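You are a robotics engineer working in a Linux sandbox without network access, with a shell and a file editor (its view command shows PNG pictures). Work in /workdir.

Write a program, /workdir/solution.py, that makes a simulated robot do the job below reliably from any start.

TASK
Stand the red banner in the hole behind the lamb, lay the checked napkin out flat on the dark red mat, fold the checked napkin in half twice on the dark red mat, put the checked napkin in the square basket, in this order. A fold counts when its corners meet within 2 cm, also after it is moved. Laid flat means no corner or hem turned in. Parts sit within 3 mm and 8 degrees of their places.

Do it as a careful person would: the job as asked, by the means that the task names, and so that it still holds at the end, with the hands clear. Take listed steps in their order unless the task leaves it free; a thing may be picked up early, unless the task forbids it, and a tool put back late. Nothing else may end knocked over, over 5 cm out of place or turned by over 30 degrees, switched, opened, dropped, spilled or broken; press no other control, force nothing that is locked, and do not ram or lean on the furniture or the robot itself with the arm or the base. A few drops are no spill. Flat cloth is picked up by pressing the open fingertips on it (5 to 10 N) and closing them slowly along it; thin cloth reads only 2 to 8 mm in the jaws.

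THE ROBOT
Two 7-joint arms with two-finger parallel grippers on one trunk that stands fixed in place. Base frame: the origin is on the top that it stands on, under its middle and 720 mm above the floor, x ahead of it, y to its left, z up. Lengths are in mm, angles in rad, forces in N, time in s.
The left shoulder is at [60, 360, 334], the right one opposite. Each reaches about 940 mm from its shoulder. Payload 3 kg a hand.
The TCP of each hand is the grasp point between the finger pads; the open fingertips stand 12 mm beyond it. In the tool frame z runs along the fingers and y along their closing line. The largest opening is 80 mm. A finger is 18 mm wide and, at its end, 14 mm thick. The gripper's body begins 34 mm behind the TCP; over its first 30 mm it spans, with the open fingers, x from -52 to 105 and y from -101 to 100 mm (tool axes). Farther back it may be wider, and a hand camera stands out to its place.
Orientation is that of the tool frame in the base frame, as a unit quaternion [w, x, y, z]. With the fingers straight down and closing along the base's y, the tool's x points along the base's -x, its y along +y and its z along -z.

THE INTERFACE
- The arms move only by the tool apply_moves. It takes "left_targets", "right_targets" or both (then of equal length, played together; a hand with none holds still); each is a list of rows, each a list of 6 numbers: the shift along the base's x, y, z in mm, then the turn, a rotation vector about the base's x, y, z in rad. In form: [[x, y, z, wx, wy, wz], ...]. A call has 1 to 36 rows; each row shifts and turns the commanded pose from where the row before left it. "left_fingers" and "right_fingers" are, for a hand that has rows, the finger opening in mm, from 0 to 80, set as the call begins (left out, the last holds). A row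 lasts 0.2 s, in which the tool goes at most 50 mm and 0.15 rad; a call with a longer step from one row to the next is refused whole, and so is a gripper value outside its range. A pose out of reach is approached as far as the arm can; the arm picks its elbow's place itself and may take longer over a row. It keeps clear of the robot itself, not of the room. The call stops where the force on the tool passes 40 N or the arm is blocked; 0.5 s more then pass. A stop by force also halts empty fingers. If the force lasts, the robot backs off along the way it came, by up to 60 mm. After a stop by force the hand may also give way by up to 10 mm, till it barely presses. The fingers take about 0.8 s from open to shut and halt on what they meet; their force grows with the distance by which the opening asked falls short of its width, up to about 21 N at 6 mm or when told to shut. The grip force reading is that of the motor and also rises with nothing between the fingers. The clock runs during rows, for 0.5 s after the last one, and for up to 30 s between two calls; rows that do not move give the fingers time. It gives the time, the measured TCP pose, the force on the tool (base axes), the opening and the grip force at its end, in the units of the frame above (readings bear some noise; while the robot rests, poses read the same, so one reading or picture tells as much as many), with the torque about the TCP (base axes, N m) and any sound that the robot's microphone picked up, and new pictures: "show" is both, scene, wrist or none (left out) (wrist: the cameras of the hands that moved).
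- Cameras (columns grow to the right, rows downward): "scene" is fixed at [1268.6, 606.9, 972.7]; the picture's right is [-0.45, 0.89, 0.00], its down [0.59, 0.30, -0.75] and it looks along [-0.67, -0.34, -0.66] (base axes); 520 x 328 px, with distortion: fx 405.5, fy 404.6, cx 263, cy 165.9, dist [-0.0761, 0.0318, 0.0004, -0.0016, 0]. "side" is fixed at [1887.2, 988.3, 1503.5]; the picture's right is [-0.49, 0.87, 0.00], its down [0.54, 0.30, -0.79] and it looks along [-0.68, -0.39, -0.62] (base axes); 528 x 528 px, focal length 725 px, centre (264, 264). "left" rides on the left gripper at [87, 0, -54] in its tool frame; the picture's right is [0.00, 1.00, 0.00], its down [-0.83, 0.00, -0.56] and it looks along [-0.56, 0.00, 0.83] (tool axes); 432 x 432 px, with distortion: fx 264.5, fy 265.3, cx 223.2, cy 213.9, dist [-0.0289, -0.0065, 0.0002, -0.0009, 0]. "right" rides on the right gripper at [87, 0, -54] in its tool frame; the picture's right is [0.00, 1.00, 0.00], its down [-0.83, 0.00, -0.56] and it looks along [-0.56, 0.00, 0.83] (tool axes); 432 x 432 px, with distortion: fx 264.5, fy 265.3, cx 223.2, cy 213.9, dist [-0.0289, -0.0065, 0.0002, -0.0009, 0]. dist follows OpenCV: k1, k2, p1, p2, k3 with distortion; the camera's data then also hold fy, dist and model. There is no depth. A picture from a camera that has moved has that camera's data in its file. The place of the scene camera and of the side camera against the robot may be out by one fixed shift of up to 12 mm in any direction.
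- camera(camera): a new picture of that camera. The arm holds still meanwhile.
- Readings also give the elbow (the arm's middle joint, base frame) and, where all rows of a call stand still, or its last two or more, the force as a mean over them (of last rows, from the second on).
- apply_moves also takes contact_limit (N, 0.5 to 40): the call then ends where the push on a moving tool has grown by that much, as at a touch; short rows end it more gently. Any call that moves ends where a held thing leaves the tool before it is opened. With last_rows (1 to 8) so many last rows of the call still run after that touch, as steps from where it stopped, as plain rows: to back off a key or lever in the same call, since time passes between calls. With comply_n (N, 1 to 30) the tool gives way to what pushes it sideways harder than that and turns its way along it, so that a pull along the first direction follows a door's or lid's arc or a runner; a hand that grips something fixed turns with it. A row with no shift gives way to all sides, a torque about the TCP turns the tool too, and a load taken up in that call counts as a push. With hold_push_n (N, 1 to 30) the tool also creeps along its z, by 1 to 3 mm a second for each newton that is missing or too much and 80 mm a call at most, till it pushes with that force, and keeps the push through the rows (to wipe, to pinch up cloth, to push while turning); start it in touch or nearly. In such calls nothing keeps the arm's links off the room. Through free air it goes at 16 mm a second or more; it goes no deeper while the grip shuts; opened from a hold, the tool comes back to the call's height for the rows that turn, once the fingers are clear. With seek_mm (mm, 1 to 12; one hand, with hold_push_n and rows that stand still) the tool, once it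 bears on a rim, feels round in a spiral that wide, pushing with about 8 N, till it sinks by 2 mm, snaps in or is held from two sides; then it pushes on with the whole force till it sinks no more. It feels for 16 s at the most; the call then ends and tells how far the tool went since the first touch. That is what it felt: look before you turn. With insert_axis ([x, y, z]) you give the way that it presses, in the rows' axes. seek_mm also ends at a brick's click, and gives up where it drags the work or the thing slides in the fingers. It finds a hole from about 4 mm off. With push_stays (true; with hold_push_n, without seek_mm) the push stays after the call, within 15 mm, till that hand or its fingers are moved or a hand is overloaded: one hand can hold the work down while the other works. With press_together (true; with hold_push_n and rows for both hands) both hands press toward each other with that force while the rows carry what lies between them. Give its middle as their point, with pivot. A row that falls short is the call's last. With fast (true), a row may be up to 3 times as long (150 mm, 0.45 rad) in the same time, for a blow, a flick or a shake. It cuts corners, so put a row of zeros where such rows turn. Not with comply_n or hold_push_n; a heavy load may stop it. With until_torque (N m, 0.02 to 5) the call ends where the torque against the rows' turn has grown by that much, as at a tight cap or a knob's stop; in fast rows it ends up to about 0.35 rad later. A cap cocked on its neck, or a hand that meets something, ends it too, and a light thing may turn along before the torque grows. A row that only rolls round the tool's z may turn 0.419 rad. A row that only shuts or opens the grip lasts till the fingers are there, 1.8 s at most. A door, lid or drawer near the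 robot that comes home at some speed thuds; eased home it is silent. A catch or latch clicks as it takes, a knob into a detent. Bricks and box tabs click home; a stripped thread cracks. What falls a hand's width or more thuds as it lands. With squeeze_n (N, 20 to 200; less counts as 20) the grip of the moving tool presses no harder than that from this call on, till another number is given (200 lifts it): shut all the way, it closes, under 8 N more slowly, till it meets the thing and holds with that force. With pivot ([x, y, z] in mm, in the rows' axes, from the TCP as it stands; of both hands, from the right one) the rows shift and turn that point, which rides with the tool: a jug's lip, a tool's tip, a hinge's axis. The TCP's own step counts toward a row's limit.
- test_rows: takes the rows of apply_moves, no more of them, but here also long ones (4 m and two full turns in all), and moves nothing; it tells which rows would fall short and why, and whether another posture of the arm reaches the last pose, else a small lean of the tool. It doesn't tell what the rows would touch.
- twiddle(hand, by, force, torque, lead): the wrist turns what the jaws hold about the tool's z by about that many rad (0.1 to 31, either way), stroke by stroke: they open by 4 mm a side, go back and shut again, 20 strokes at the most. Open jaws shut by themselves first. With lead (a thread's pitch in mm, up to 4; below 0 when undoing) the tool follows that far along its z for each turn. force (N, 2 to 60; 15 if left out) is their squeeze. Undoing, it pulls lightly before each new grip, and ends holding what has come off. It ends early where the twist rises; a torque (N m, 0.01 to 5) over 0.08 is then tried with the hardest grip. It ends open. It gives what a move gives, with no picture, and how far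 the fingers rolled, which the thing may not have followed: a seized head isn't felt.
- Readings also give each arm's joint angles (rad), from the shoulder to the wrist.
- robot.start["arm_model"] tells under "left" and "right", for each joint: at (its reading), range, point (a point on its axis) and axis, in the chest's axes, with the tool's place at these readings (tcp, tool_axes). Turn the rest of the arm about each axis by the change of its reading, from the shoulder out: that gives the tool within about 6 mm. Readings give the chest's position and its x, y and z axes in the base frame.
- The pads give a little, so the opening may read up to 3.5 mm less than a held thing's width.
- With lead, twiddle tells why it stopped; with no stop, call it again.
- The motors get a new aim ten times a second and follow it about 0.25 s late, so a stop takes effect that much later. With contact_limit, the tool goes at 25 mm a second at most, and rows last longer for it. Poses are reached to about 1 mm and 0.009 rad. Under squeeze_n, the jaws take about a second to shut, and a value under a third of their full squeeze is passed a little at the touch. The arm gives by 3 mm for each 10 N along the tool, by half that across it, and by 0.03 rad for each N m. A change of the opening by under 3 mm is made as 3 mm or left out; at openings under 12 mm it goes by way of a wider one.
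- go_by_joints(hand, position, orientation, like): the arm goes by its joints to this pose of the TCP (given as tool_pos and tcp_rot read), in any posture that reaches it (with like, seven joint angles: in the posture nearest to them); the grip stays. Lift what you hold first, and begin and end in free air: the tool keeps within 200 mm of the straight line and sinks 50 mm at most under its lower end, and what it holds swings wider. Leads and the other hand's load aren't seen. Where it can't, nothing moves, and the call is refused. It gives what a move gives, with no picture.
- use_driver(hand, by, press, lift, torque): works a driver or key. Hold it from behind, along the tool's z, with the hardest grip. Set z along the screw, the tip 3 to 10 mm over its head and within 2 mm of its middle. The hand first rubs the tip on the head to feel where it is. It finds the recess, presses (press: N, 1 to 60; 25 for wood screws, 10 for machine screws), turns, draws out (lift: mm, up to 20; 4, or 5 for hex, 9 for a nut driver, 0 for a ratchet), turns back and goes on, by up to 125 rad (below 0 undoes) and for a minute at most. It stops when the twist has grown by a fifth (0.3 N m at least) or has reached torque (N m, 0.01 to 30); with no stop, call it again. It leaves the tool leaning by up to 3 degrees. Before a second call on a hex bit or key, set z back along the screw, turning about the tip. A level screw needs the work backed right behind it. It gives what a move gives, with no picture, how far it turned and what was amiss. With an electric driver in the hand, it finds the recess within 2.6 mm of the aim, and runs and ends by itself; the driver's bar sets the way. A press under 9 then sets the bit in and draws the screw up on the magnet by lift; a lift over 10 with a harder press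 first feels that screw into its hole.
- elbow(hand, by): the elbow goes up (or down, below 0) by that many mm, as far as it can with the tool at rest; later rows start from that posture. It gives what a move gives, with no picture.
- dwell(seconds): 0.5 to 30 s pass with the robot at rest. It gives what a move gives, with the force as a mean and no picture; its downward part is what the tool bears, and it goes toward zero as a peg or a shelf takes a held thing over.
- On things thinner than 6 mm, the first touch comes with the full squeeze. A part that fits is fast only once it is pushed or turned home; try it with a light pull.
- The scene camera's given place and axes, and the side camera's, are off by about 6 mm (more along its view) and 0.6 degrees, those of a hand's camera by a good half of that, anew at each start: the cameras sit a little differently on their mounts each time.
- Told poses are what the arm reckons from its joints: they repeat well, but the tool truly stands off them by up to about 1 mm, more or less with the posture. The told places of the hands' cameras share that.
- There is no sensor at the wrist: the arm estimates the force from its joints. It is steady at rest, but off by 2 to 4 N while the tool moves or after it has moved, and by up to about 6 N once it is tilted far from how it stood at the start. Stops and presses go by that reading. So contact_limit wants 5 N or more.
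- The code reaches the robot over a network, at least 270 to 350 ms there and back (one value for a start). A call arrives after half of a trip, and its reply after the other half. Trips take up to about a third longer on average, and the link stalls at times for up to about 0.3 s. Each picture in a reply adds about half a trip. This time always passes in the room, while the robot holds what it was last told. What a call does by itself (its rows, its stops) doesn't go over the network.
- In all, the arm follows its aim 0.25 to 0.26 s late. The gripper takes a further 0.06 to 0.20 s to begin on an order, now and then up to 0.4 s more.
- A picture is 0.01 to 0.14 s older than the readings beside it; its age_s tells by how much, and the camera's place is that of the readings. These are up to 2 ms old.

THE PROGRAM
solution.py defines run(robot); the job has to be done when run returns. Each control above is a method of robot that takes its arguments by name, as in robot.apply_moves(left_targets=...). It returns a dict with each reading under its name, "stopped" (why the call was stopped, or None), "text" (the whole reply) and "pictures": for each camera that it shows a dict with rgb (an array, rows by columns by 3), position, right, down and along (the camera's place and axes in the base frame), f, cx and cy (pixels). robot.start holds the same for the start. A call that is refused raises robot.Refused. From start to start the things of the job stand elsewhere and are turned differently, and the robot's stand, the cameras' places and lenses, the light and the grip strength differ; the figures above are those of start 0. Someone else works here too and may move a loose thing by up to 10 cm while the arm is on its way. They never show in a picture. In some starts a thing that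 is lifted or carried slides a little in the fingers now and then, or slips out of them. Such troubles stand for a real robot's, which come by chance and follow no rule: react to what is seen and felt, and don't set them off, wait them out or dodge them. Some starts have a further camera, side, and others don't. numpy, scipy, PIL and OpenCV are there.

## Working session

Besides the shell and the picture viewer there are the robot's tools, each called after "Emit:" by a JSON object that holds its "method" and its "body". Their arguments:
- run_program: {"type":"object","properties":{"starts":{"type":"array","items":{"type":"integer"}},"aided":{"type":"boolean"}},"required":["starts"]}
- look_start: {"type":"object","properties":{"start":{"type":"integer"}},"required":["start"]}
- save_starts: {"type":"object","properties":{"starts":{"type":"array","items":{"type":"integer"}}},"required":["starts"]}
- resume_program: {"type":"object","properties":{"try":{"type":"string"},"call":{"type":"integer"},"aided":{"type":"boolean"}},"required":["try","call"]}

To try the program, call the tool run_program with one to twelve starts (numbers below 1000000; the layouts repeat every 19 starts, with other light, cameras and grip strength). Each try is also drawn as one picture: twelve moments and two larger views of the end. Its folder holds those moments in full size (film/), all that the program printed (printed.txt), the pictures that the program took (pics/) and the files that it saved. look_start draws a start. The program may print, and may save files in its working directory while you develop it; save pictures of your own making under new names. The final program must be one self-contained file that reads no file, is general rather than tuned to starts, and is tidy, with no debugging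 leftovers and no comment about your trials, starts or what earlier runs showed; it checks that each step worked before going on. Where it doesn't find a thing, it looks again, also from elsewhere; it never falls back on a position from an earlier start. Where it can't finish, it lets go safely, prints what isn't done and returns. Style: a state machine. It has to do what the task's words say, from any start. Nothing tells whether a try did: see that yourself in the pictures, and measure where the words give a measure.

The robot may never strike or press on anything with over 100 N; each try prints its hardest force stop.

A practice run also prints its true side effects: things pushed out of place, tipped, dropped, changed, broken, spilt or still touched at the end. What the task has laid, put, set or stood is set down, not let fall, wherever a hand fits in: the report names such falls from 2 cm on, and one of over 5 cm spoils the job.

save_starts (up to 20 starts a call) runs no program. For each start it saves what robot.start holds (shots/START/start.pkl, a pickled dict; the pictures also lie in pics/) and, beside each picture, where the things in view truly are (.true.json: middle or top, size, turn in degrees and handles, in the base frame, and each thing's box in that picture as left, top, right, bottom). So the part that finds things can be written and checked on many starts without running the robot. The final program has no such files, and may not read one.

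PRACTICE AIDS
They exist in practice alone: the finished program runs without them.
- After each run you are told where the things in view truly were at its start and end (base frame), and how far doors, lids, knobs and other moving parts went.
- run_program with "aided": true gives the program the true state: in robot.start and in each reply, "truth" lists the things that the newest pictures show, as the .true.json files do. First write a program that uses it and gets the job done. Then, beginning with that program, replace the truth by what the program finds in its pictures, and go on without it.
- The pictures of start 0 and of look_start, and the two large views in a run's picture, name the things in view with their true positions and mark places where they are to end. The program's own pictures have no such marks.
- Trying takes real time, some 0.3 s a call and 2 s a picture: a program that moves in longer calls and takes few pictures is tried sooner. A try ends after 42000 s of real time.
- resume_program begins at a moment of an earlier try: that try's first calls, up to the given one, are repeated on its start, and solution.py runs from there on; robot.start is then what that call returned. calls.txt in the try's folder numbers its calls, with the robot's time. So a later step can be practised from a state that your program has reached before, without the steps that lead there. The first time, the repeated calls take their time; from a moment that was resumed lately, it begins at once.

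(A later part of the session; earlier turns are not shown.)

```bash
cd /workdir; cat src/a_core.py; cat mk.sh; cat dev/log.py
```

```text
"""Stand the banner behind the lamb, spread the napkin, fold it twice and put it in the basket.

A state machine: each state looks, acts, checks the outcome and names the next state.
All looking is done with the left hand's camera. Lengths are in mm, angles in degrees.
"""
from collections import Counter
from contextlib import suppress
from itertools import combinations, permutations

import cv2
import numpy as np
from scipy import ndimage
from scipy.spatial.transform import Rotation

LEFT, RIGHT = 'left', 'right'
BOTH = (LEFT, RIGHT)
UP = np.array([0.0, 0.0, 1.0])

# The robot
SHOULDER = {LEFT: np.array([60.0, 360.0]), RIGHT: np.array([60.0, -360.0])}
MAX_REACH = 780.0                         # from under the shoulder, with the fingers down
CAMERA_IN_TOOL = np.array([87.0, 0.0, -54.0])
CAMERA_TILT = 34.0                        # between the camera's view and the fingers
PADS_IN_TOOL = np.array([1.2, 0.0, 1.7])  # midway between the open pads' outlines
PADS_APART = 89.0
RIGHT_REST = np.array([480.0, -480.0, 300.0])
LANE_X = 635.0                            # the free strip along the table's far edge
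TRAVEL_Z = 200.0                          # the fingers clear everything on the table

# The things
MAT_SIZE, MAT_TOP = (520.0, 600.0), 4.0
BASKET_SIDE, BASKET_RIM, BASKET_FLOOR = 220.0, 30.0, 5.0
HOLE_RADIUS, HOLE_TOP, HOLE_DEPTH = 4.6, 22.0, 17.0
POLE_RADIUS, POLE_LENGTH = 4.0, 131.0     # from the foot to the middle of the ball
BALL_RADIUS, BALL_HEIGHT = 5.0, 138.0
CROSS_OUT, CROSS_HEIGHT = 20.0, 111.0     # the flag's cross, out from under the ball
BLOCK_TOP, BLOCK_LEAN = 24.0, 3.5         # in its block the banner leans toward its flag
GRIP_BELOW_BALL, POLE_PITCH = 18.0, 20.0  # how the hand holds the pole
NAPKIN_SIDE, CLOTH = 300.0, 1.3


class Setback(Exception):
    """A step did not work as planned; the state machine decides how to go on."""


class Slipped(Setback):
    """The robot stopped because something left the fingers."""


# ---------------------------------------------------------------- geometry

def norm(v):
    return float(np.linalg.norm(v))


def unit(v):
    return np.asarray(v, float) / max(norm(v), 1e-9)


def at(p, z):
    """The point above or below p at height z."""
    return np.array([p[0], p[1], z], float)


def heading(angle):
    return np.array([np.cos(np.radians(angle)), np.sin(np.radians(angle))])


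def bearing(v):
    return float(np.degrees(np.arctan2(v[1], v[0])))


def nearest_turn(angle, near, period=360.0):
    return (angle - near + period / 2) % period - period / 2 + near


def angle_between(a, b):
    return float(np.degrees(np.arccos(np.clip(unit(a) @ unit(b), -1, 1))))


def resample(path, step):
    """Points along a path, a step apart."""
    run = np.r_[0, np.cumsum(np.linalg.norm(np.diff(path, axis=0), axis=1))]
    return np.stack([np.interp(np.arange(0, run[-1], step), run, c) for c in path.T], 1)


def turn_onto(a, b):
    """The smallest rotation that takes direction a to direction b."""
    axis = unit(np.cross(a, b))
    return Rotation.from_rotvec(axis * np.radians(angle_between(a, b))).as_matrix()


def tool(yaw=0.0, pitch=0.0, roll=0.0):
    """Fingers down and closing across the yaw's heading; pitch leans the wrist along it."""
    turn = Rotation.from_euler('ZYX', [yaw, pitch, roll], degrees=True).as_matrix()
    return turn @ np.diag([-1.0, 1.0, -1.0])


def easy_yaw(hand, place):
    """The middle of the yaws that a hand can take over a place."""
    return bearing(place[:2] - SHOULDER[hand]) + (-45 if hand == LEFT else 45)


def reach(hand, place):
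    return norm(place[:2] - SHOULDER[hand])


def can_press(hand, place):
    """Close to its shoulder an arm does not press steadily."""
    return 460 < reach(hand, place) < MAX_REACH


# ---------------------------------------------------------------- arms

class Arms:
    """Moves the hands through absolute poses and keeps the latest readings."""

    MAX_ROWS, MAX_TURN = 36, 0.13

    def __init__(self, robot):
        self.robot = robot
        self.reply = robot.start
        self.aim = {}
        self.forget_aims(BOTH)

    def forget_aims(self, hands):
        self.aim.update({h: (self.position(h), self.rotation(h)) for h in hands})

    def position(self, hand):
        return np.array(self.reply[hand + '_tool_pos'], float)

    def rotation(self, hand):
        w, x, y, z = self.reply[hand + '_tcp_rot']
        return Rotation.from_quat([x, y, z, w]).as_matrix()

    def opening(self, hand):
        return float(self.reply[hand + '_gripper_width'])

    def force(self, hand):
        return np.array(self.reply[hand + '_wrist_force'], float)

    def send(self, rows, fingers=None, **options):
        """One call of rows for each hand; raises Setback if it ends early."""
        for hand in rows:
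            options[hand + '_targets'] = [[float(x) for x in row] for row in rows[hand]]
            if fingers is not None:
                options[hand + '_fingers'] = float(fingers)
        try:
            self.reply = self.robot.apply_moves(**options)
        except self.robot.Refused as refusal:
            self.forget_aims(rows)
            raise Setback(f'a move was refused: {refusal}') from None
        if self.reply['stopped']:
            self.forget_aims(rows)
            kind = Slipped if 'left the tool' in self.reply['stopped'] else Setback
            raise kind(self.reply['stopped'].split(';')[0])

    def follow(self, paths, step=45.0, fingers=None, picture=False, slack=12.0):
        """Lead each hand through its (position, rotation) waypoints; None keeps the last one.

        step is the length of a row: one number, or one for each waypoint.
        """
        aim = {h: self.aim[h] for h in paths}
        rows = {h: [] for h in paths}
        legs = list(zip(*paths.values()))
        for leg, length in zip(legs, np.broadcast_to(step, len(legs))):
            change = {}
            for hand, (p, r) in zip(paths, leg):
                p0, r0 = aim[hand]
                aim[hand] = (p0 if p is None else np.array(p, float), r0 if r is None else r)
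                turn = Rotation.from_matrix(aim[hand][1] @ r0.T).as_rotvec()
                change[hand] = np.r_[aim[hand][0] - p0, turn]
            need = max(max(norm(c[:3]) / length, norm(c[3:]) / self.MAX_TURN) for c in change.values())
            count = max(1, int(np.ceil(need)))
            for hand in paths:
                rows[hand] += [change[hand] / count] * count
        total = len(next(iter(rows.values())))
        for first in range(0, total, self.MAX_ROWS):
            last = first + self.MAX_ROWS
            options = {'show': 'wrist'} if picture and last >= total else {}
            self.send({h: r[first:last] for h, r in rows.items()}, None if first else fingers, **options)
        self.aim.update(aim)
        for hand, (p, r) in aim.items():
            askew = Rotation.from_matrix(r @ self.rotation(hand).T).magnitude()
            if norm(p - self.position(hand)) > slack or askew > 0.1:
                self.forget_aims(paths)
                raise Setback(f'the {hand} hand fell short of its aim')

    def go(self, hand, position=None, rotation=None, **options):
        self.follow({hand: [(position, rotation)]}, **options)

    def shift(self, shifts, **options):
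        self.follow({h: [(self.aim[h][0] + d, None)] for h, d in shifts.items()}, **options)

    def rise(self, hands, z, **options):
        """Bring those of the hands that are lower straight up to z."""
        low = [h for h in hands if self.aim[h][0][2] < z - 1]
        if low:
            self.follow({h: [(at(self.aim[h][0], z), None)] for h in low}, **options)

    def travel(self, hand, position, rotation, **options):
        """Go to a pose over the top of everything on the table, turning the way the wrist can."""
        poses = self.aim[hand], (position, rotation)
        here, there = (at(p, max(p[2], TRAVEL_Z)) for p, _ in poses)
        yaws = [nearest_turn(bearing(r[:, 1]) - 90, easy_yaw(hand, p)) for p, r in poses]
        midway = [((here + there) / 2, tool(np.mean(yaws)))] if np.ptp(yaws) > 150 else []
        self.follow({hand: [(here, None), *midway, (there, rotation), (position, None), (None, None)]}, **options)

    def raise_elbow(self, hand):
        if abs(self.reply[hand + '_joint angles'][2]) > 0.6:
            with suppress(self.robot.Refused):
                self.reply = self.robot.elbow(hand=hand, by=200)

    def untwist(self, hand):
        """Bring an arm that has wound itself up back to the posture that it began in."""
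        start, joints = self.robot.start, np.array(self.reply[hand + '_joint angles'])
        if abs(joints[2]) > 1.2 or abs(joints[6] + np.pi / 4) > 2.7:
            with suppress(Setback):
                self.rise([hand], 300)
            with suppress(self.robot.Refused):
                self.reply = self.robot.go_by_joints(
                    hand=hand, position=list(at(SHOULDER[hand] + (420, 0), 300)), orientation=[0, 0, 1, 0],
                    like=list(start[hand + '_joint angles']))
            self.forget_aims([hand])

    def set_fingers(self, hands, opening):
        self.send({h: [np.zeros(6)] for h in hands}, opening)

    def move_jaws(self, shifts, opening):
        """Bring the fingers to an opening in steps while each hand shifts, so that one fingertip can stand still."""
        now = max(self.opening(h) for h in shifts)
        steps = max(1, int(abs(opening - now) / 11.5))
        for width in np.linspace(now, opening, steps + 1)[1:]:
            with suppress(Slipped):
                self.follow({h: [(self.aim[h][0] + d / steps, None), (None, None)] for h, d in shifts.items()},
                            fingers=width)


class Ridge:
    """Both hands, back to back, with a ridge of cloth between them; turn is the bearing from left to right."""

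    def __init__(self, arms, length, turn, pitch):
        self.arms, self.length, self.turn, self.pitch = arms, length, turn, pitch

    def lead(self, origin, facing, waypoints, **options):
        """Lead the ridge's middle through waypoints: how far from the origin toward facing, and how high."""
        self.arms.follow({hand: [(at(origin + ahead * heading(facing) - (self.length / 2 + 1) * heading(yaw), z),
                                  tool(yaw, self.pitch)) for ahead, z in waypoints]
                          for hand, yaw in zip(BOTH, (self.turn, self.turn + 180))}, **options)


def towing(path, course, trail=80.0, step=15.0):
    """Points along a path, each with the bearing of a thing that trails behind it."""
    path = np.array(path, float)
    tail = path[0] - trail * heading(course)
    for point in resample(path, step)[1:]:
        course = bearing(point - tail)
        tail = point - trail * heading(course)
        yield point, course
#!/bin/sh
# mk.sh 'DEV dict' [extra files]
cd /workdir; D="$1"; shift; { cat src/[a-z]_*.py; for f in "$@"; do cat $f; done; echo; echo "DEV = $D"; cat dev/log.py; } > solution.py; python3 -m py_compile solution.py


# ======== development only
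import pickle, traceback, time
_F = open('log.txt', 'w')
def LOG(*a): print(*a, file=_F, flush=True)
TR = {}; KEEP = []; STATE = ['']; NCALL = [0]
def _nap():
    t = TR.get('checked napkin')
    if not t: return ''
    C = np.array(t['own_corners']); d = lambda i, j: norm(C[i] - C[j])
    if max(d(*k) for k in combinations(range(4),2))<90: return 'nap Q%d c1=%s top%d rel3,2,1 %s' % (max(d(*k) for k in combinations(range(4),2)), '%d,%d,%d' % tuple(C[1]), t['top_z'], ' '.join('(%d,%d,%d)' % tuple(C[i]-C[0]) for i in (3,2,1)))
    if max(d(0,3),d(1,2))<90: return 'nap H c0=%s c1=%s top%d 3-0 %s 2-1 %s' % ('%d,%d,%d' % tuple(C[0]), '%d,%d,%d' % tuple(C[1]), t['top_z'], '(%d,%d,%d)' % tuple(C[3]-C[0]), '(%d,%d,%d)' % tuple(C[2]-C[1]))
    return 'nap %s top%d open%.2f d01,23,03,12,02,13=%s' % (' '.join('%d,%d,%d' % tuple(p) for p in C), t['top_z'], t['lies_open'], [round(d(*k)) for k in ((0,1),(2,3),(0,3),(1,2),(0,2),(1,3))])
def _short():
    t = TR.get('checked napkin')
    if not t: return ''
    C = np.array(t['own_corners']); D = sorted(round(norm(C[i] - C[j])) for i, j in combinations(range(4), 2))
    return '%.2f%s' % (t['lies_open'], '/%d' % D[-1] if D[-1] < 80 else '/%d,%d' % (D[0], D[1]) if D[1] < 60 else '')
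_send = Arms.send
def send(self, rows, fingers=None, **o):
    if DEV.get('pics') and STATE[0] in DEV['pics']: o['show'] = 'both'
    before = self.reply
    try: _send(self, rows, fingers, **o)
    finally:
        Q = self.reply; NCALL[0] += 1
        LOG('  #%d t%.0f' % (NCALL[0], Q['t']), ' | '.join('%s %s F%s w%.1f' % (h[0], Q[h + '_tool_pos'], [round(f) for f in Q[h + '_wrist_force']], Q[h + '_gripper_width']) for h in rows), Q['stopped'] or '', *[l for l in Q['text'].split('\n') if 'sound' in l or 'short' in l])
        if Q is not before and Q.get('pictures'):
            for t in Q.get('truth') or []:
                if 'centre' in t and t['name'] in ('checked napkin', 'easter banner', 'plaster lamb', 'square basket', 'banner block', 'dark red mat'):
                    old = TR.get(t['name']); TR[t['name']] = t
                    if t['name'] == 'checked napkin':
                        if not old or old['own_corners'] != t['own_corners']: LOG('     ', _nap())
                    elif not old or norm(np.subtract(old['centre'], t['centre'])) > 1.5: LOG('     ', t['name'], t['centre'], t['yaw'], t['tilt'], t['foot_top_z'])
            q = dict(Q); q['pictures'] = {k: v for k, v in Q['pictures'].items() if k == LEFT}; KEEP.append((NCALL[0], STATE[0], q))
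Arms.send = send
_elbow = Arms.raise_elbow
def elbow(self, h):
    b = self.reply; _elbow(self, h)
    if b is not self.reply: NCALL[0] += 1; LOG('  #%d elbow' % NCALL[0], h, b[h + '_joint angles'][2], self.reply[h + '_joint angles'][2], self.reply[h + '_tool_pos'])
Arms.raise_elbow = elbow
class Stop(BaseException): pass
TRACE = []
def _wrap(name):
    f = getattr(Job, name)
    def g(self):
        if name in DEV.get('stop', ()) and self.visits[name] >= DEV['stop'][name]: raise Stop
        STATE[0] = name; LOG('==', name, 'after call', NCALL[0])
        pickle.dump({k: v for k, v in vars(self).items() if k in ('white', 'mount_error', 'hole', 'ball', 'steps_done')} | {'mat': self.mat and self.mat.corners()}, open('state.pkl', 'wb'))
        try: return f(self)
        finally:
            if name in ('inspect_napkin', 'check_basket') and isinstance(self.napkin, Napkin):
                n = self.napkin; LOG('   seen share %.3f' % n.share, 'box', n.box.size.round(), 'sides', [(round(s.length), round(s.bend), round(s.first.angle)) for s in n.sides()], 'corners', [s.first.point.round().tolist() for s in n.sides()])
                TRACE.append('[%s]' % _short())
            elif name not in ('survey','take_banner','check_banner'): TRACE.append(name[:4])
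    g.__name__ = name; setattr(Job, name, g)
for _n in [n for n in vars(Job) if n.split('_')[0] in ('survey', 'find', 'take', 'plant', 'inspect', 'fetch', 'spread', 'fold', 'tow', 'raise', 'shake', 'open') or n in ('check_banner', 'check_basket')]: _wrap(_n)
CYCLE = [0]
def PAR(name, default):
    if '=' in name: LOG('   ', name); TRACE.append(name)
    V = DEV.get('V', [{}]); return V[CYCLE[0] % len(V)].get(name, DEV.get(name, default))
if 'V' in DEV:
    class _Many(dict):
        def get(self, k, d=None): return 90 if k == 'inspect_napkin' else 5 + 4 * len(DEV['V'])
    Job.VISITS = _Many(); _check = Job.check_basket
    def check_basket(self):
        if DEV.get('side'): self.look_aslant(at(self.basket.centre-70*heading(28),15),150,118)
        try: _check(self)
        except Setback as e: TRACE.append('NOTOK')
        LOG('   cycle', CYCLE[0]); CYCLE[0] += 1
        return self.inspect_napkin if CYCLE[0] < len(DEV['V']) else None
    Job.check_basket = check_basket
LAY = {0: {'plaster lamb': [226.0, 230.0], 'dark red mat': [447.0, -151.0], 'banner block': [432.0, 241.0]}, 1: {'plaster lamb': [292.0, 217.0], 'dark red mat': [414.0, -150.0], 'banner block': [433.0, 227.0]}, 2: {'plaster lamb': [277.0, 204.0], 'dark red mat': [414.0, -145.0], 'banner block': [406.0, 241.0]}, 3: {'plaster lamb': [225.0, 224.0], 'banner block': [433.0, 244.0], 'dark red mat': [419.0, -157.0]}, 4: {'plaster lamb': [275.0, 246.0], 'dark red mat': [438.0, -153.0], 'banner block': [438.0, 236.0]}, 5: {'plaster lamb': [269.0, 225.0], 'banner block': [438.0, 254.0], 'dark red mat': [398.0, -149.0]}, 6: {'plaster lamb': [268.0, 437.0], 'dark red mat': [394.0, 46.0]}, 7: {'plaster lamb': [273.0, 198.0], 'dark red mat': [402.0, -154.0], 'banner block': [405.0, 243.0]}, 8: {'plaster lamb': [288.0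, 199.0], 'dark red mat': [413.0, -155.0], 'banner block': [449.0, 230.0]}, 9: {'plaster lamb': [278.0, 445.0], 'dark red mat': [394.0, 48.0]}, 10: {'plaster lamb': [241.0, 214.0], 'banner block': [451.0, 239.0], 'dark red mat': [405.0, -152.0]}, 11: {'plaster lamb': [214.0, 226.0], 'dark red mat': [414.0, -150.0], 'banner block': [357.0, 249.0]}, 12: {'plaster lamb': [257.0, 237.0], 'banner block': [457.0, 228.0], 'dark red mat': [417.0, -155.0]}, 13: {'plaster lamb': [285.0, 226.0], 'banner block': [435.0, 232.0], 'dark red mat': [447.0, -157.0]}, 14: {'plaster lamb': [251.0, 217.0], 'banner block': [411.0, 229.0], 'dark red mat': [420.0, -154.0]}, 15: {'plaster lamb': [286.0, 211.0], 'banner block': [467.0, 235.0], 'dark red mat': [432.0, -155.0]}, 16: {'plaster lamb': [229.0, 228.0], 'banner block': [343.0, 251.0], 'dark red mat': [404.0, -149.0]}, 17: {'plaster lamb': [267.0, 217.0], 'dark red mat': [424.0, -152.0], 'banner block': [383.0, 232.0]}, 18: {'plaster lamb': [271.0, 226.0], 'dark red mat': [406.0, -148.0], 'banner block': [404.0, 245.0]}}
def run(robot):
    if 'R' in DEV:
        T = {t['name']: t['centre'][:2] for t in robot.start['truth'] if 'centre' in t}
        lay = min(LAY, key=lambda s: np.mean([norm(np.subtract(T[n], p)) for n, p in LAY[s].items() if n in T]))
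        DEV.update(DEV['R'][(lay - DEV['first']) % 19 % len(DEV['R'])]); TRACE.append(str(DEV['R'][(lay - DEV['first']) % 19 % len(DEV['R'])]).replace("'", '').replace(' ', ''))
        LOG('PARS', TRACE[-1])
    job = Job(robot); t0 = time.time()
    try:
        if 'resume' in DEV: DEV['resume'](job)
        else: job.run()
    except Stop: pass
    except Exception: print(traceback.format_exc()[-900:])
    print(*TRACE, 't=%.0f' % job.arms.reply['t'], 'real %.0f' % (time.time() - t0))
    pickle.dump((job.white, job.mount_error, job.mat and job.mat.corners(), KEEP), open('keep.pkl', 'wb'))
```

```bash
cd /workdir; cat src/d_job.py
```

```text
# ---------------------------------------------------------------- the job

class Job:
    """The state machine. Each state is a method that returns the next state, or None at the end."""

    STEPS = ('stand the banner in the hole behind the lamb', 'lay the napkin out flat on the mat',
             'fold the napkin in half', 'fold the napkin in half again', 'put the napkin in the basket')
    VISITS = {'survey': 2, 'find_banner': 6, 'take_banner': 5, 'plant_banner': 5, 'inspect_napkin': 14}

    def __init__(self, robot):
        self.arms = Arms(robot)
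        self.white = None
        self.mount_error = np.zeros(3)
        self.mat = self.basket = self.hole = self.ball = self.flag = self.napkin = None
        self.trailing = 0.0
        self.steps_done = 0
        self.visits = Counter()
        self.history = []

    def run(self, state=None):
        state, setbacks = state or self.survey, 0
        while state:
            name = state.__name__
            self.visits[name] += 1
            self.history.append(name)
            if self.visits[name] > self.VISITS.get(name, 5) or setbacks > 3:
                print(f'Giving up: {name} does not succeed.')
                break
            try:
                state, setbacks = state(), 0
            except Setback as setback:
                print(f'{name}: {setback}')
                self.let_go()
                setbacks += 1
                state = self.survey if name == 'survey' else self.inspect_napkin if self.steps_done else self.find_banner
        for step in self.STEPS[self.steps_done:]:
            print(f'Not done: {step}.')

    def let_go(self):
        """Set down what the hands hold and take them clear."""
        arms = self.arms
        shut = [h for h in BOTH if arms.opening(h) < 15]
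        with suppress(Setback):
            if self.steps_done and shut and all(self.mat.holds(arms.position(h)[:2]) for h in shut):
                arms.follow({h: [(at(arms.position(h), min(arms.position(h)[2], 45)), None)] for h in shut}, step=20)
        for opening, height in ((44, 90), (80, TRAVEL_Z)):
            with suppress(Setback):
                arms.set_fingers(BOTH, opening)
            with suppress(Setback):
                arms.rise(BOTH, height)
        for hand in BOTH:
            arms.untwist(hand)

    # ---- looking

    def view(self):
        return View(self.arms.reply, self.white, self.mount_error)

    def look_from(self, camera, yaw, pitch):
        rotation = tool(yaw, pitch)
        self.arms.travel(LEFT, camera - rotation @ CAMERA_IN_TOOL, rotation, fingers=80, picture=True)
        return self.view()

    def look_down(self, place, height, yaw=0.0, pitch=CAMERA_TILT):
        return self.look_from(at(place, height), yaw, pitch)

    def look_aslant(self, point, distance, yaw):
        tilt = np.radians(CAMERA_TILT)
        return self.look_from(point + distance * at(-np.sin(tilt) * heading(yaw), np.cos(tilt)), yaw, 0)

    def search(self, what, find, first=None):
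        """Look over the table from one place after another until find succeeds."""
        middle = -150.0 if self.mat is None else self.mat.centre[1]
        places = [(440, middle + 480), (540, middle + 380), (420, middle + 250), (440, middle), (400, middle + 600)]
        for place in ([] if first is None else [first]) + places:
            found = find(self.look_down(place, 520))
            if found is not None:
                return found
        raise Setback(f'{what} is not to be seen')

    def rest_right_arm(self):
        if norm(self.arms.aim[RIGHT][0] - RIGHT_REST) > 20:
            self.arms.travel(RIGHT, RIGHT_REST, tool())

    def survey(self):
        """Learn the light, the mat's place and how the camera sits on the hand."""
        self.rest_right_arm()
        self.white = np.ones(3)
        self.white = self.search('the table', table_colour)
        mat = find_mat(self.view()) or self.search('the mat', find_mat)
        place = np.array([mat.centre[0], mat.corners()[:, 1].max() - MAT_SIZE[1] / 2])
        for aside in (80, 20, -40):
            error = find_mount_error(self.look_down(place + (-20, aside), 220))
            if error is not None:
                self.mount_error = self.mount_error + error
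                break
        else:
            raise Setback('the finger pads do not show against the mat')
        for height in (520, 570):
            self.mat = find_mat(self.look_down(place + (0, 40), height))
            if self.mat and np.abs(self.mat.size - MAT_SIZE).max() < 40:
                return self.find_banner
            place = self.mat.centre if self.mat else place
        raise Setback('the mat does not show whole')

    # ---- the banner

    def outward(self, place):
        return bearing(place[:2] - SHOULDER[LEFT])

    def locate_hole(self, lamb):
        for turn, out in ((0, 50), (-40, 90), (30, 20)):
            yaw = self.outward(lamb)
            hole = find_hole(self.look_down(lamb[:2] + out * heading(yaw), 290, yaw + turn))
            if hole is not None:
                return hole
        raise Setback('the hole behind the lamb is not to be seen')

    def locate_upright_banner(self, place):
        """The ball and the flag's bearing of a banner that stands at about this place, or None."""
        views = []
        for turn in (20, -50, -90, 55):
            views.append(self.look_near(at(place, CROSS_HEIGHT), self.outward(place) + turn))
            ball = find_ball(views, place)
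            flag = None if ball is None else find_flag(views, ball)
            if flag is not None:
                return ball, flag
        return None

    def look_near(self, point, yaw):
        return self.look_from(point + at(-90 * heading(yaw), 180), yaw, 15)

    def find_banner(self):
        lamb = self.search('the lamb', find_lamb)
        block = find_block(self.view())
        if block is None:
            block = self.search("the banner's block", find_block)
        self.hole = self.locate_hole(lamb)
        found = self.locate_upright_banner(block)
        if found is None:
            raise Setback('the banner does not stand in its block')
        self.ball, self.flag = found
        return self.take_banner

    def take_banner(self):
        """Grip the pole just under its ball, the flag between the fingers, and draw it out."""
        arms = self.arms
        yaw = nearest_turn(self.flag, self.outward(self.ball) - 45, 180)
        axis = unit(at(np.tan(np.radians(BLOCK_LEAN)) * heading(self.flag), 1))
        rotation = turn_onto(UP, axis) @ tool(yaw, POLE_PITCH)
        arms.travel(LEFT, self.ball + 40 * axis, rotation, fingers=44, picture=True)
        view = self.view()
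        spots = yellow_spots(view, self.ball, self.ball[2], 6)
        if not spots:
            raise Setback('the banner is no longer where it was')
        ball = view.on_level(spots[0], self.ball[2])
        arms.follow({LEFT: [(ball - GRIP_BELOW_BALL * axis, None), (None, None)]}, step=15, picture=True)
        view = self.view()
        seen = find_held_ball(view)
        if seen is None or norm(seen - view.pixel(ball)) > 25:
            raise Setback('the banner is not between the fingers')
        arms.set_fingers([LEFT], 0)
        if not 5 < arms.opening(LEFT) < 12:
            raise Setback('the fingers did not close on the pole')
        arms.shift({LEFT: 60 * axis}, step=10)
        return self.plant_banner

    def plant_banner(self):
        """Bring the pole's foot over the hole by sight and lower it until it bears."""
        arms = self.arms
        rotation = tool(self.outward(self.hole), POLE_PITCH)
        hover = at(self.hole, HOLE_TOP + POLE_LENGTH - GRIP_BELOW_BALL + 42)
        arms.follow({LEFT: [(hover + 6 * UP, rotation), (hover, None), (None, None)]}, step=30, picture=True)
        for _ in range(6):
            view = self.view()
            pole, hole = find_held_pole(view), find_hole(view)
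            if pole is None or hole is None:
                raise Setback('the pole or the hole does not show')
            self.hole = hole
            foot, axis = pole
            if angle_between(axis, UP) > 3 or norm((hole - foot)[:2]) > 8:
                turn = turn_onto(axis, UP)
                arms.follow({LEFT: [(hole + 42 * UP + turn @ (view.tool_position - foot), turn @ view.tool_rotation),
                                    (None, None)]}, step=15, picture=True)
                continue
            arms.shift({LEFT: hole + 5 * UP - foot}, step=10)
            sunk = self.lower_until_touch(HOLE_DEPTH + 9) - 5
            if sunk > HOLE_DEPTH - 6:
                arms.shift({LEFT: 2 * UP})
                arms.set_fingers([LEFT], 44)
                arms.shift({LEFT: 60 * UP}, step=15)
                return self.check_banner
            arms.follow({LEFT: [(view.tool_position, None), (None, None)]}, step=10, picture=True)
        raise Setback('the pole does not go into the hole')

    def lower_until_touch(self, depth):
        """Lower the left hand slowly until it meets something; returns how far it went."""
        top = self.arms.position(LEFT)[2]
        try:
            self.arms.send({LEFT: [[0, 0, -depth / 30, 0, 0, 0]] * 30}, contact_limit=7)
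        except Setback:
            pass
        position, rotation = self.arms.aim[LEFT]
        self.arms.aim[LEFT] = (at(position, self.arms.position(LEFT)[2]), rotation)
        return top - self.arms.position(LEFT)[2]

    def check_banner(self):
        found = self.locate_upright_banner(self.hole)
        if found is None or angle_between(found[0] - self.hole + HOLE_DEPTH * UP, UP) > 8:
            raise Setback('the banner does not stand in the hole')
        self.ball = found[0]
        self.steps_done = 1
        return self.inspect_napkin

    # ---- the napkin

    def locate_napkin(self):
        def from_afar(view):
            return find_napkin(view, [self.mat], MAT_TOP, 440, 2)

        napkin = self.napkin
        for attempt in range(4):
            if napkin is None:
                napkin = self.search('the napkin', from_afar)
            place, size = (napkin.box.centre, norm(napkin.box.size)) if isinstance(napkin, Napkin) else napkin
            height = np.clip(0.9 * size + 60 * attempt, 290, 480)
            out = place - (25 * attempt, 0) - SHOULDER[LEFT]
            view = self.look_down(SHOULDER[LEFT] + min(norm(out), 660) * unit(out), height, 0, 18)
            napkin = find_napkin(view, [self.mat, self.basket], MAT_TOP + CLOTH)
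            if napkin and napkin.whole and norm(napkin.box.centre - place) < 90:
                return napkin
        raise Setback('the napkin does not show whole')

    def work_place(self):
        """Where on the mat both arms reach well."""
        x, y = self.mat.centre
        return np.array([np.clip(465, x - 75, x + 75), np.clip(-30, y - 110, y + 110)])

    def inspect_napkin(self):
        self.rest_right_arm()
        napkin = self.napkin = self.locate_napkin()
        self.steps_done, reached = 1, self.steps_done
        if not self.mat.holds(napkin.outline, 60):
            return self.shake_out_napkin if self.visits['fetch_napkin'] > 1 or self.basket else self.fetch_napkin
        if self.mat.holds(napkin.outline):
            if napkin.is_flat():
                self.steps_done = 2
                return self.fold_once
            if reached >= 2 and napkin.is_folded(1):
                self.steps_done = 3
                return self.fold_again
            if reached >= 3 and napkin.is_folded(2):
                self.steps_done = 4
                return self.tow_to_basket
        if napkin.best_hem(self.trailing) and self.history[-6:].count('spread_napkin') < 3:
            return self.spread_napkin
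        if napkin.diagonal() and self.history[-2:].count('open_napkin') == 0:
            return self.open_napkin
        return self.shake_out_napkin

    def press(self, poses, level, depth):
        """From just above, set the fingertips on cloth whose top lies at that level; the arm gives by depth."""
        arms, paths = self.arms, {}
        arms.follow({h: [(None, None)] * 2 for h in poses})
        arms.forget_aims(poses)
        for hand, (place, rotation) in poses.items():
            touch = level + 0.3 - min(rotation[2] @ (x, 0, 12) for x in (-9, 9))
            near = min(touch + 8, arms.position(hand)[2])
            paths[hand] = [(at(place, z), rotation) for z in (near, min(near, touch + 3), touch - depth, touch - depth)]
        arms.follow(paths, step=[16, 2.5, 0.8, 1])

    def pinch(self, poses, opening, level=MAT_TOP + CLOTH, depth=2.0, shift=None):
        """Press the open fingertips on the cloth and shut them along it."""
        arms = self.arms
        for hand, (place, rotation) in poses.items():
            arms.travel(hand, at(place, TRAVEL_Z), rotation, fingers=opening)
            arms.raise_elbow(hand)
        arms.follow({h: [(at(place, level + 50), None)] for h, (place, _) in poses.items()})
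        self.press(poses, level, depth)
        if shift is not None:
            arms.move_jaws({h: shift for h in poses}, 0)
        tremor = [[0.02 * (-1) ** i, 0, 0, 0, 0, 0] for i in range(6)]
        try:
            arms.send({h: tremor for h in poses}, 0)
        except Slipped:
            arms.set_fingers(poses, 0)

    def check_holding(self, hands):
        for hand in hands:
            if self.arms.opening(hand) < 1.2:
                raise Setback(f'the {hand} hand holds no cloth')

    def pinch_ridge(self, grips, opening):
        """Pinch up a ridge between two grips and lift it a little; over a short ridge the wrists lean apart."""
        grips = deal(grips)
        across = grips[RIGHT][0] - grips[LEFT][0]
        pitch = np.interp(norm(across), (120, 215, 280), (-23, -16, 0))
        self.pinch({hand: (place, tool(nearest_turn(bearing(closing) + 90, bearing(across) + turn, 180), pitch))
                    for turn, (hand, (place, closing)) in zip((0, 180), grips.items())}, opening)
        self.arms.rise(BOTH, 34, step=8)
        self.check_holding(BOTH)
        return Ridge(self.arms, norm(across), bearing(across), pitch)

    def ground(self, place):
        """The height of what the napkin lies on at a place."""
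        return BASKET_FLOOR if self.basket and self.basket.holds(place) else MAT_TOP * self.mat.holds(place, 20)

    def gather(self, corner, bite, rotation):
        """Shut the left hand's fingers on a corner from both sides, which takes all its layers."""
        place = corner.point + bite * corner.inward
        self.pinch({LEFT: (place, rotation)}, 80, self.ground(place), depth=1 if can_press(LEFT, place) else -1.5)

    def fetch_napkin(self):
        """Draw the napkin over the mat by one corner, which opens the hems that trail."""
        arms, napkin = self.arms, self.napkin
        corner = napkin.corner_toward(heading(-45))
        place = corner.point + 38 * corner.ahead + 20 * corner.behind
        level = self.ground(place) + CLOTH
        self.pinch({LEFT: (place, tool(nearest_turn(bearing(corner.ahead) - 90, -30, 180)))}, 50, level)
        arms.rise([LEFT], 50, step=10)
        self.check_holding([LEFT])
        y = self.mat.centre[1]
        arms.follow({LEFT: [((640, y + 200, 50), None), ((520, y + 20, 50), tool(-30)),
                            ((370, y - 90, 45), tool(-50)), ((380, y - 83, 22), None)]}, step=25)
        arms.set_fingers([LEFT], 30)
        self.napkin, self.trailing = (np.array([480, y + 50]), 450), 0
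        return self.inspect_napkin

    def fingers_fit(self, corner):
        """Whether the open left hand can stand over a corner, clear of the basket's rim and the banner."""
        place = corner.point + 30 * corner.inward
        tips = [place + a * corner.inward + b * left_of(corner.inward) for a in (-12, 12) for b in (-54, 0, 54)]
        on_rim = self.basket and any(self.basket.holds(t, 6) for t in tips) and not self.basket.holds(tips, -10)
        return not on_rim and 300 < reach(LEFT, place) < MAX_REACH and norm(place - self.hole[:2]) > 150

    def shake_out_napkin(self):
        """Let the napkin hang from one corner and lay it out lengthwise, which shows the opposite corner."""
        arms, napkin = self.arms, self.napkin
        corners = list(filter(self.fingers_fit, napkin.corners()))
        corners = corners or list(filter(self.fingers_fit, map(napkin.corner_toward, heading(np.arange(8) * 45).T)))
        if not corners:
            raise Setback('no corner of the napkin can be reached')
        corner = min(corners, key=lambda c: c.inward @ heading(self.trailing) - 2 * can_press(LEFT, c.point))
        self.trailing += 100
        place = corner.point + 34 * corner.inward
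        yaw = nearest_turn(bearing(corner.inward), easy_yaw(LEFT, place), 180)
        if can_press(LEFT, place):
            self.pinch({LEFT: (place, tool(yaw))}, 40, self.ground(place) + CLOTH)
        else:
            self.gather(corner, 28, tool(yaw))
        arms.rise([LEFT], 50, step=10)
        self.check_holding([LEFT])
        y = max(-230, self.mat.centre[1] - 170)
        arms.follow({LEFT: [(at(place, 430), None), ((620, max(place[1], y + 280), 430), tool(-60)),
                            ((660, y + 580, 430), None), (None, None)]}, step=25)
        self.check_holding([LEFT])
        path = (660, 540, 380), (620, 300, 110), (570, 150, 45), (520, 0, 45), (523, 8, 24)
        arms.follow({LEFT: [((x, y + ahead, z), None) for x, ahead, z in path]}, step=25)
        arms.set_fingers([LEFT], 50)
        self.napkin, self.trailing = (np.array([560, y + 170]), 450), 80
        return self.inspect_napkin

    def open_napkin(self):
        """Hang the napkin from two opposite corners and lay it down as a triangle, which shows two hems."""
        ridge = self.pinch_ridge(self.napkin.diagonal(), 44)
        place = self.work_place()
        ridge.turn = -90
        self.lay_doubled(ridge, place - (70, 20), 0, 212)
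        self.napkin, self.trailing = (place + (50, -20), 470), 180
        return self.inspect_napkin

    def spread_napkin(self):
        """Hang the napkin from the two corners of one hem and draw it out over the mat."""
        arms, hem = self.arms, self.napkin.best_hem(self.trailing)
        ridge = self.pinch_ridge(hem.corner_grips(), 47)
        ridge.turn, facing = (-90, 0) if nearest_turn(hem.facing - ridge.turn, 0) > 0 else (0, -90)
        place = self.work_place()
        ridge.lead(place, facing, [(-30, 200), (-170, 310), (-170, 310)], step=25)
        self.check_holding(BOTH)
        ridge.lead(place, facing, [(-170, 270), (-125, 225), (45, 75), (108, 36), (98, 25), (100, 20), (100, 16),
                                   (112, 16)], step=[20, 20, 20, 20, 4, 2, 0.8, 4])
        arms.move_jaws({h: at(38 * heading(facing), 0) for h in BOTH}, 66)
        arms.rise(BOTH, TRAVEL_Z, step=25)
        self.napkin, self.trailing = (place, 425), facing + 180
        return self.inspect_napkin

    def lay_doubled(self, ridge, start, facing, drop=150.0):
        """Lift a ridge till both halves hang free, and lay them down together from start on."""
        ridge.turn = nearest_turn(0, ridge.turn, 90)
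        self.arms.rise(BOTH, drop + 20, step=18)
        ridge.lead(start, facing, [(0, drop + 20)] * 5, step=20)
        self.check_holding(BOTH)
        descent = drop * np.array([(0.07, 1.03), (0.47, 0.88), (0.8, 0.67), (1.1, 0.39)])
        ridge.lead(start, facing, [*descent, (drop + 45, 30), (drop + 65, 24), (drop + 75, PAR('zlay',22))],
                   step=[14] * 6 + [4])
        self.arms.move_jaws({h: at(PAR('fwd',10) * heading(facing), 0) for h in BOTH}, 28)
        self.arms.rise(BOTH, TRAVEL_Z, step=25)

    def fold_once(self):
        """Lift the napkin by the middles of two opposite hems and lay it down doubled."""
        ridge = self.pinch_ridge([self.napkin.side(facing).middle_grip(12) for facing in (0, 180)], 43)
        place = self.work_place()
        self.lay_doubled(ridge, place + (0, 145), -90)
        self.napkin, self.trailing = (place, 410), 90
        return self.inspect_napkin

    def fold_again(self):
        """Lift the strip by the middles of its long sides and lay it down doubled."""
        hems, crease = self.napkin.side(90), self.napkin.side(270)
        ridge = self.pinch_ridge([hems.middle_grip(PAR('il',4)), crease.middle_grip(PAR('ir',16), PAR('on',3))], 46)
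        place = self.work_place()
        self.lay_doubled(ridge, place + (135, 0), 180)
        self.napkin, self.trailing = (place - (25, 0), 220), 45
        return self.inspect_napkin

    def tow_to_basket(self):
        """Take the four corners together, tow the napkin round the banner's block and draw it in over the rim."""
        arms = self.arms
        basket = self.basket = self.search('the basket', find_basket)
        corner = self.napkin.corner_toward(heading(self.napkin.box.yaw + 45))
        self.gather(corner, PAR('bite',28), tool(bearing(corner.inward), PAR('p0',0)))
        arms.rise([LEFT], 26, step=4)
        self.check_holding([LEFT])
        start, entry = arms.aim[LEFT][0][:2], basket.yaw + 28

        def before(distance):
            return basket.centre + distance * heading(entry)

        gate = before(200)
        lane = [start, start + (40, 30), (LANE_X - 30, start[1] + 60), (LANE_X, start[1] + 120),
                (LANE_X, gate[1] - 60), (LANE_X - 20, gate[1]), gate + (30, 8), gate]
        arms.follow({LEFT: [(at(p, 26), tool(course - 180, PAR('p0',0))) for p, course in towing(lane, bearing(-corner.inward))]},
                    step=16)
        self.check_holding([LEFT])
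        h = PAR('h',0)
        descent = (165, 70 + h), (90, 70 + h), (40, 62 + h), (-10, 50 + h * .7), (-50, 36), (-70, PAR('zend',20))
        arms.follow({LEFT: [(at(before(distance), z), tool(entry, PAR('p1',5))) for distance, z in descent]}, step=10)
        arms.set_fingers([LEFT], PAR('open',44))
        arms.go(LEFT, at(before(-60), 66), step=15)
        arms.go(LEFT, picture=True); PAR('pre=' + _short(), 0)
        self.pat(before(PAR('pat',-72)))
        arms.go(LEFT, at(before(0), 140), tool(entry, 20), step=15)
        return self.check_basket

    def pat(self, place):
        """Lay down a corner that the grip has left arched."""
        arms = self.arms
        arms.follow({LEFT: [(at(place, 66), None)] * 4}, fingers=0)
        arms.follow({LEFT: [(at(place, z), None) for z in (33, 25.5, 25.5, 66)]}, step=[10, 2, 1, 15])

    def check_basket(self):
        self.basket = self.search('the basket', find_basket, first=self.basket.centre)
        self.napkin = (self.basket.centre, BASKET_SIDE)
        napkin = self.napkin = self.locate_napkin()
        if not (self.basket.holds(napkin.outline, -4) and napkin.is_folded(2)):
            raise Setback('the napkin does not lie folded in the basket')
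        self.steps_done = 5
        return None


def run(robot):
    Job(robot).run()
```

```bash
cd /workdir; cat src/c_cloth.py; ls dev; ls | head -50
```

```text
# ---------------------------------------------------------------- the napkin's shape

def left_of(direction):
    return np.array([-direction[1], direction[0]])


def deal(grips):
    """Which hand takes which of two grips, each a place and a closing direction."""
    return dict(zip(BOTH, sorted(grips, key=lambda grip: grip[0] @ heading(-55))))


class Corner:
    """A corner of an outline, with the directions of the hems that leave it."""

    def __init__(self, outline, index):
        self.index = index
        ahead, behind = (outline[(index + sign * np.arange(6, 32)) % len(outline)] for sign in (1, -1))
        self.ahead, self.behind = (unit(arm[13:].mean(0) - arm[:13].mean(0)) for arm in (ahead, behind))
        self.angle = (bearing(self.behind) - bearing(self.ahead)) % 360
        self.inward = heading(bearing(self.ahead) + self.angle / 2)
        lines = np.c_[self.ahead, -self.behind]
        meet = ahead.mean(0) + self.ahead * np.linalg.lstsq(lines, behind.mean(0) - ahead.mean(0), rcond=None)[0][0]
        self.point = meet if norm(meet - outline[index]) < 7 else outline[index]


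class Napkin:
    """The napkin's outline from above: anticlockwise points, a millimetre apart."""

    def __init__(self, outline, whole):
        self.whole = whole
        smooth = ndimage.gaussian_filter1d(outline, 2.0, axis=0, mode='wrap')
        self.outline = resample(np.r_[smooth, smooth[:1]], 1.0)
        self.share = area(self.outline) / NAPKIN_SIDE ** 2
        self.box = Box(self.outline)

    def corners(self):
        ahead, behind = (np.roll(self.outline, shift, 0) - self.outline for shift in (-20, 20))
        angle = np.degrees(np.arctan2(*behind.T[::-1]) - np.arctan2(*ahead.T[::-1])) % 360
        sharpest = angle == ndimage.minimum_filter1d(angle, 41, mode='wrap')
        return [Corner(self.outline, i) for i in np.flatnonzero(sharpest & (angle < 130))]

    def corner_toward(self, direction):
        return Corner(self.outline, int(np.argmax(self.outline @ direction)))

    def stretch(self, first, second):
        """The outline from one corner on to another."""
        count = (second.index - first.index) % len(self.outline) + 1
        return np.roll(self.outline, -first.index, 0)[:count]

    def side(self, facing):
        """The side whose outward bearing is nearest to facing, a multiple of 90 degrees."""
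        return Side(self, *(self.corner_toward(heading(self.box.yaw + facing + turn)) for turn in (-45, 45)))

    def sides(self):
        return [self.side(facing) for facing in (0, 90, 180, 270)]

    def best_hem(self, facing):
        """The stretch within reach that looks most like a whole hem and faces that way, or None."""
        sides = [Side(self, a, b) for a, b in permutations(self.corners(), 2)]
        hems = [s for s in sides if 200 < s.length < 320 and s.flaw() < 140 * self.share
                and all(can_press(hand, place) for hand, (place, _) in deal(s.corner_grips()).items())]
        return min(hems, default=None, key=lambda s: s.flaw() - 25 * heading(s.facing) @ heading(facing))

    def diagonal(self):
        """Grips for two corners that lie so far apart that they are opposite ones, or None."""
        first, second = (self.corner_toward(sign * self.box.axes[np.argmax(self.box.size)]) for sign in (1, -1))
        grips = [(c.point + 32 * c.inward, left_of(c.inward)) for c in (first, second)]
        in_reach = all(can_press(hand, place) for hand, (place, _) in deal(grips).items())
        return grips if in_reach and norm(first.point - second.point) > 365 else None

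    def is_flat(self):
        return self.share > 0.925 and all(s.length > 282 and s.bend < 15 for s in self.sides())

    def is_folded(self, times):
        short, long = np.sort(self.box.size)
        if times == 1:
            return 0.46 < self.share < 0.54 and short < 175 and 285 < long < 325
        return 0.21 < self.share < 0.3 and long < 180


class Side:
    """The part of a napkin's outline between two of its corners."""

    def __init__(self, napkin, first, second):
        self.first, self.second = first, second
        self.points = napkin.stretch(first, second)
        self.length = norm(second.point - first.point)
        self.along = unit(second.point - first.point)
        self.facing = bearing(self.along) - 90
        self.bend = float(np.abs((self.points - first.point) @ left_of(self.along)).max())

    def flaw(self):
        """How unlike a whole hem with two square corners this side is."""
        skew = sum(max(abs(corner.angle - 90) - 20, 0) for corner in (self.first, self.second))
        return abs(self.length - NAPKIN_SIDE) + abs(len(self.points) - NAPKIN_SIDE) + self.bend + skew

    def middle_grip(self, inset, onward=0.0):
        """A place set in from the side's middle, and the side's direction there."""
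        run = (self.points - self.first.point) @ self.along - onward
        a, b = (self.points[np.argmin(np.abs(run - self.length / 2 - reach))] for reach in (-30, 30))
        return (a + b) / 2 + inset * left_of(unit(b - a)), unit(b - a)

    def corner_grips(self, depth=33.0, inset=12.0):
        """For each end, a place on the adjoining side and a closing direction across this one."""
        ends = ((self.first.point, self.first.behind, self.first.ahead),
                (self.second.point, self.second.ahead, self.second.behind))
        return [(point + depth * adjoining + inset * own, unit(adjoining + left_of(self.along)))
                for point, adjoining, own in ends]


def find_napkin(view, grounds, z, half=340, cell=1.0):
    """The napkin, or None. On the grounds' warm colours all of it shows, elsewhere its blue checks do."""
    plan = Plan(view, at(view.origin, z), half, cell)
    r, _, b = channels(plan.rgb)
    on_ground = np.any([plan.within(ground.corners(-10)) for ground in grounds if ground], 0)
    checks = plan.closed(is_blue(plan.rgb) & plan.seen, 22)
    cloth = plan.opened(np.where(on_ground, (b > 0.8 * r) & plan.seen, checks), 5)
    for outline in plan.outlines(cloth)[:4]:
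        inside = plan.within(outline)
        if area(outline) > 5000 and checks[inside].mean() > 0.6 and np.percentile(r[inside], 85) > 0.5:
            rim = ndimage.binary_dilation(inside, iterations=3)
            return Napkin(outline, whole=bool(plan.seen[rim].all()))
    return None
b2.py
base.py
bias.py
cam.py
cs.py
e1.py
e10.py
e11.py
e12.py
e13.py
e14.py
e15.py
e16.py
e17.py
e18.py
e19.py
e2.py
e3.py
e4.py
e5.py
e6.py
e7.py
e8.py
e9.py
ed.py
fs.py
fz.py
hf.py
hv.py
iv.py
k.py
kin.py
l2.sh
lg.sh
lib.py
log.py
mont.py
ph.py
pp.py
qv.py
res.py
rp.py
sc.py
sets.py
st.py
summ.py
t1.py
t2.py
t3.py
t4.py
t5.py
t6.py
t7.py
tw.py
wp.py
ws.sh
x.py
x1.py
x10.py
x11.py
x12.py
x13.py
x14.py
x15.py
x16.py
x17.py
x18.py
x19.py
x2.py
x20.py
x21.py
x22.py
x23.py
x24.py
x3.py
x4.py
x5.py
x6.py
x7.py
x8.py
x9.py
__pycache__
dev
mk.sh
pics
runs
shots
solution.py
src
start0
tmp
```

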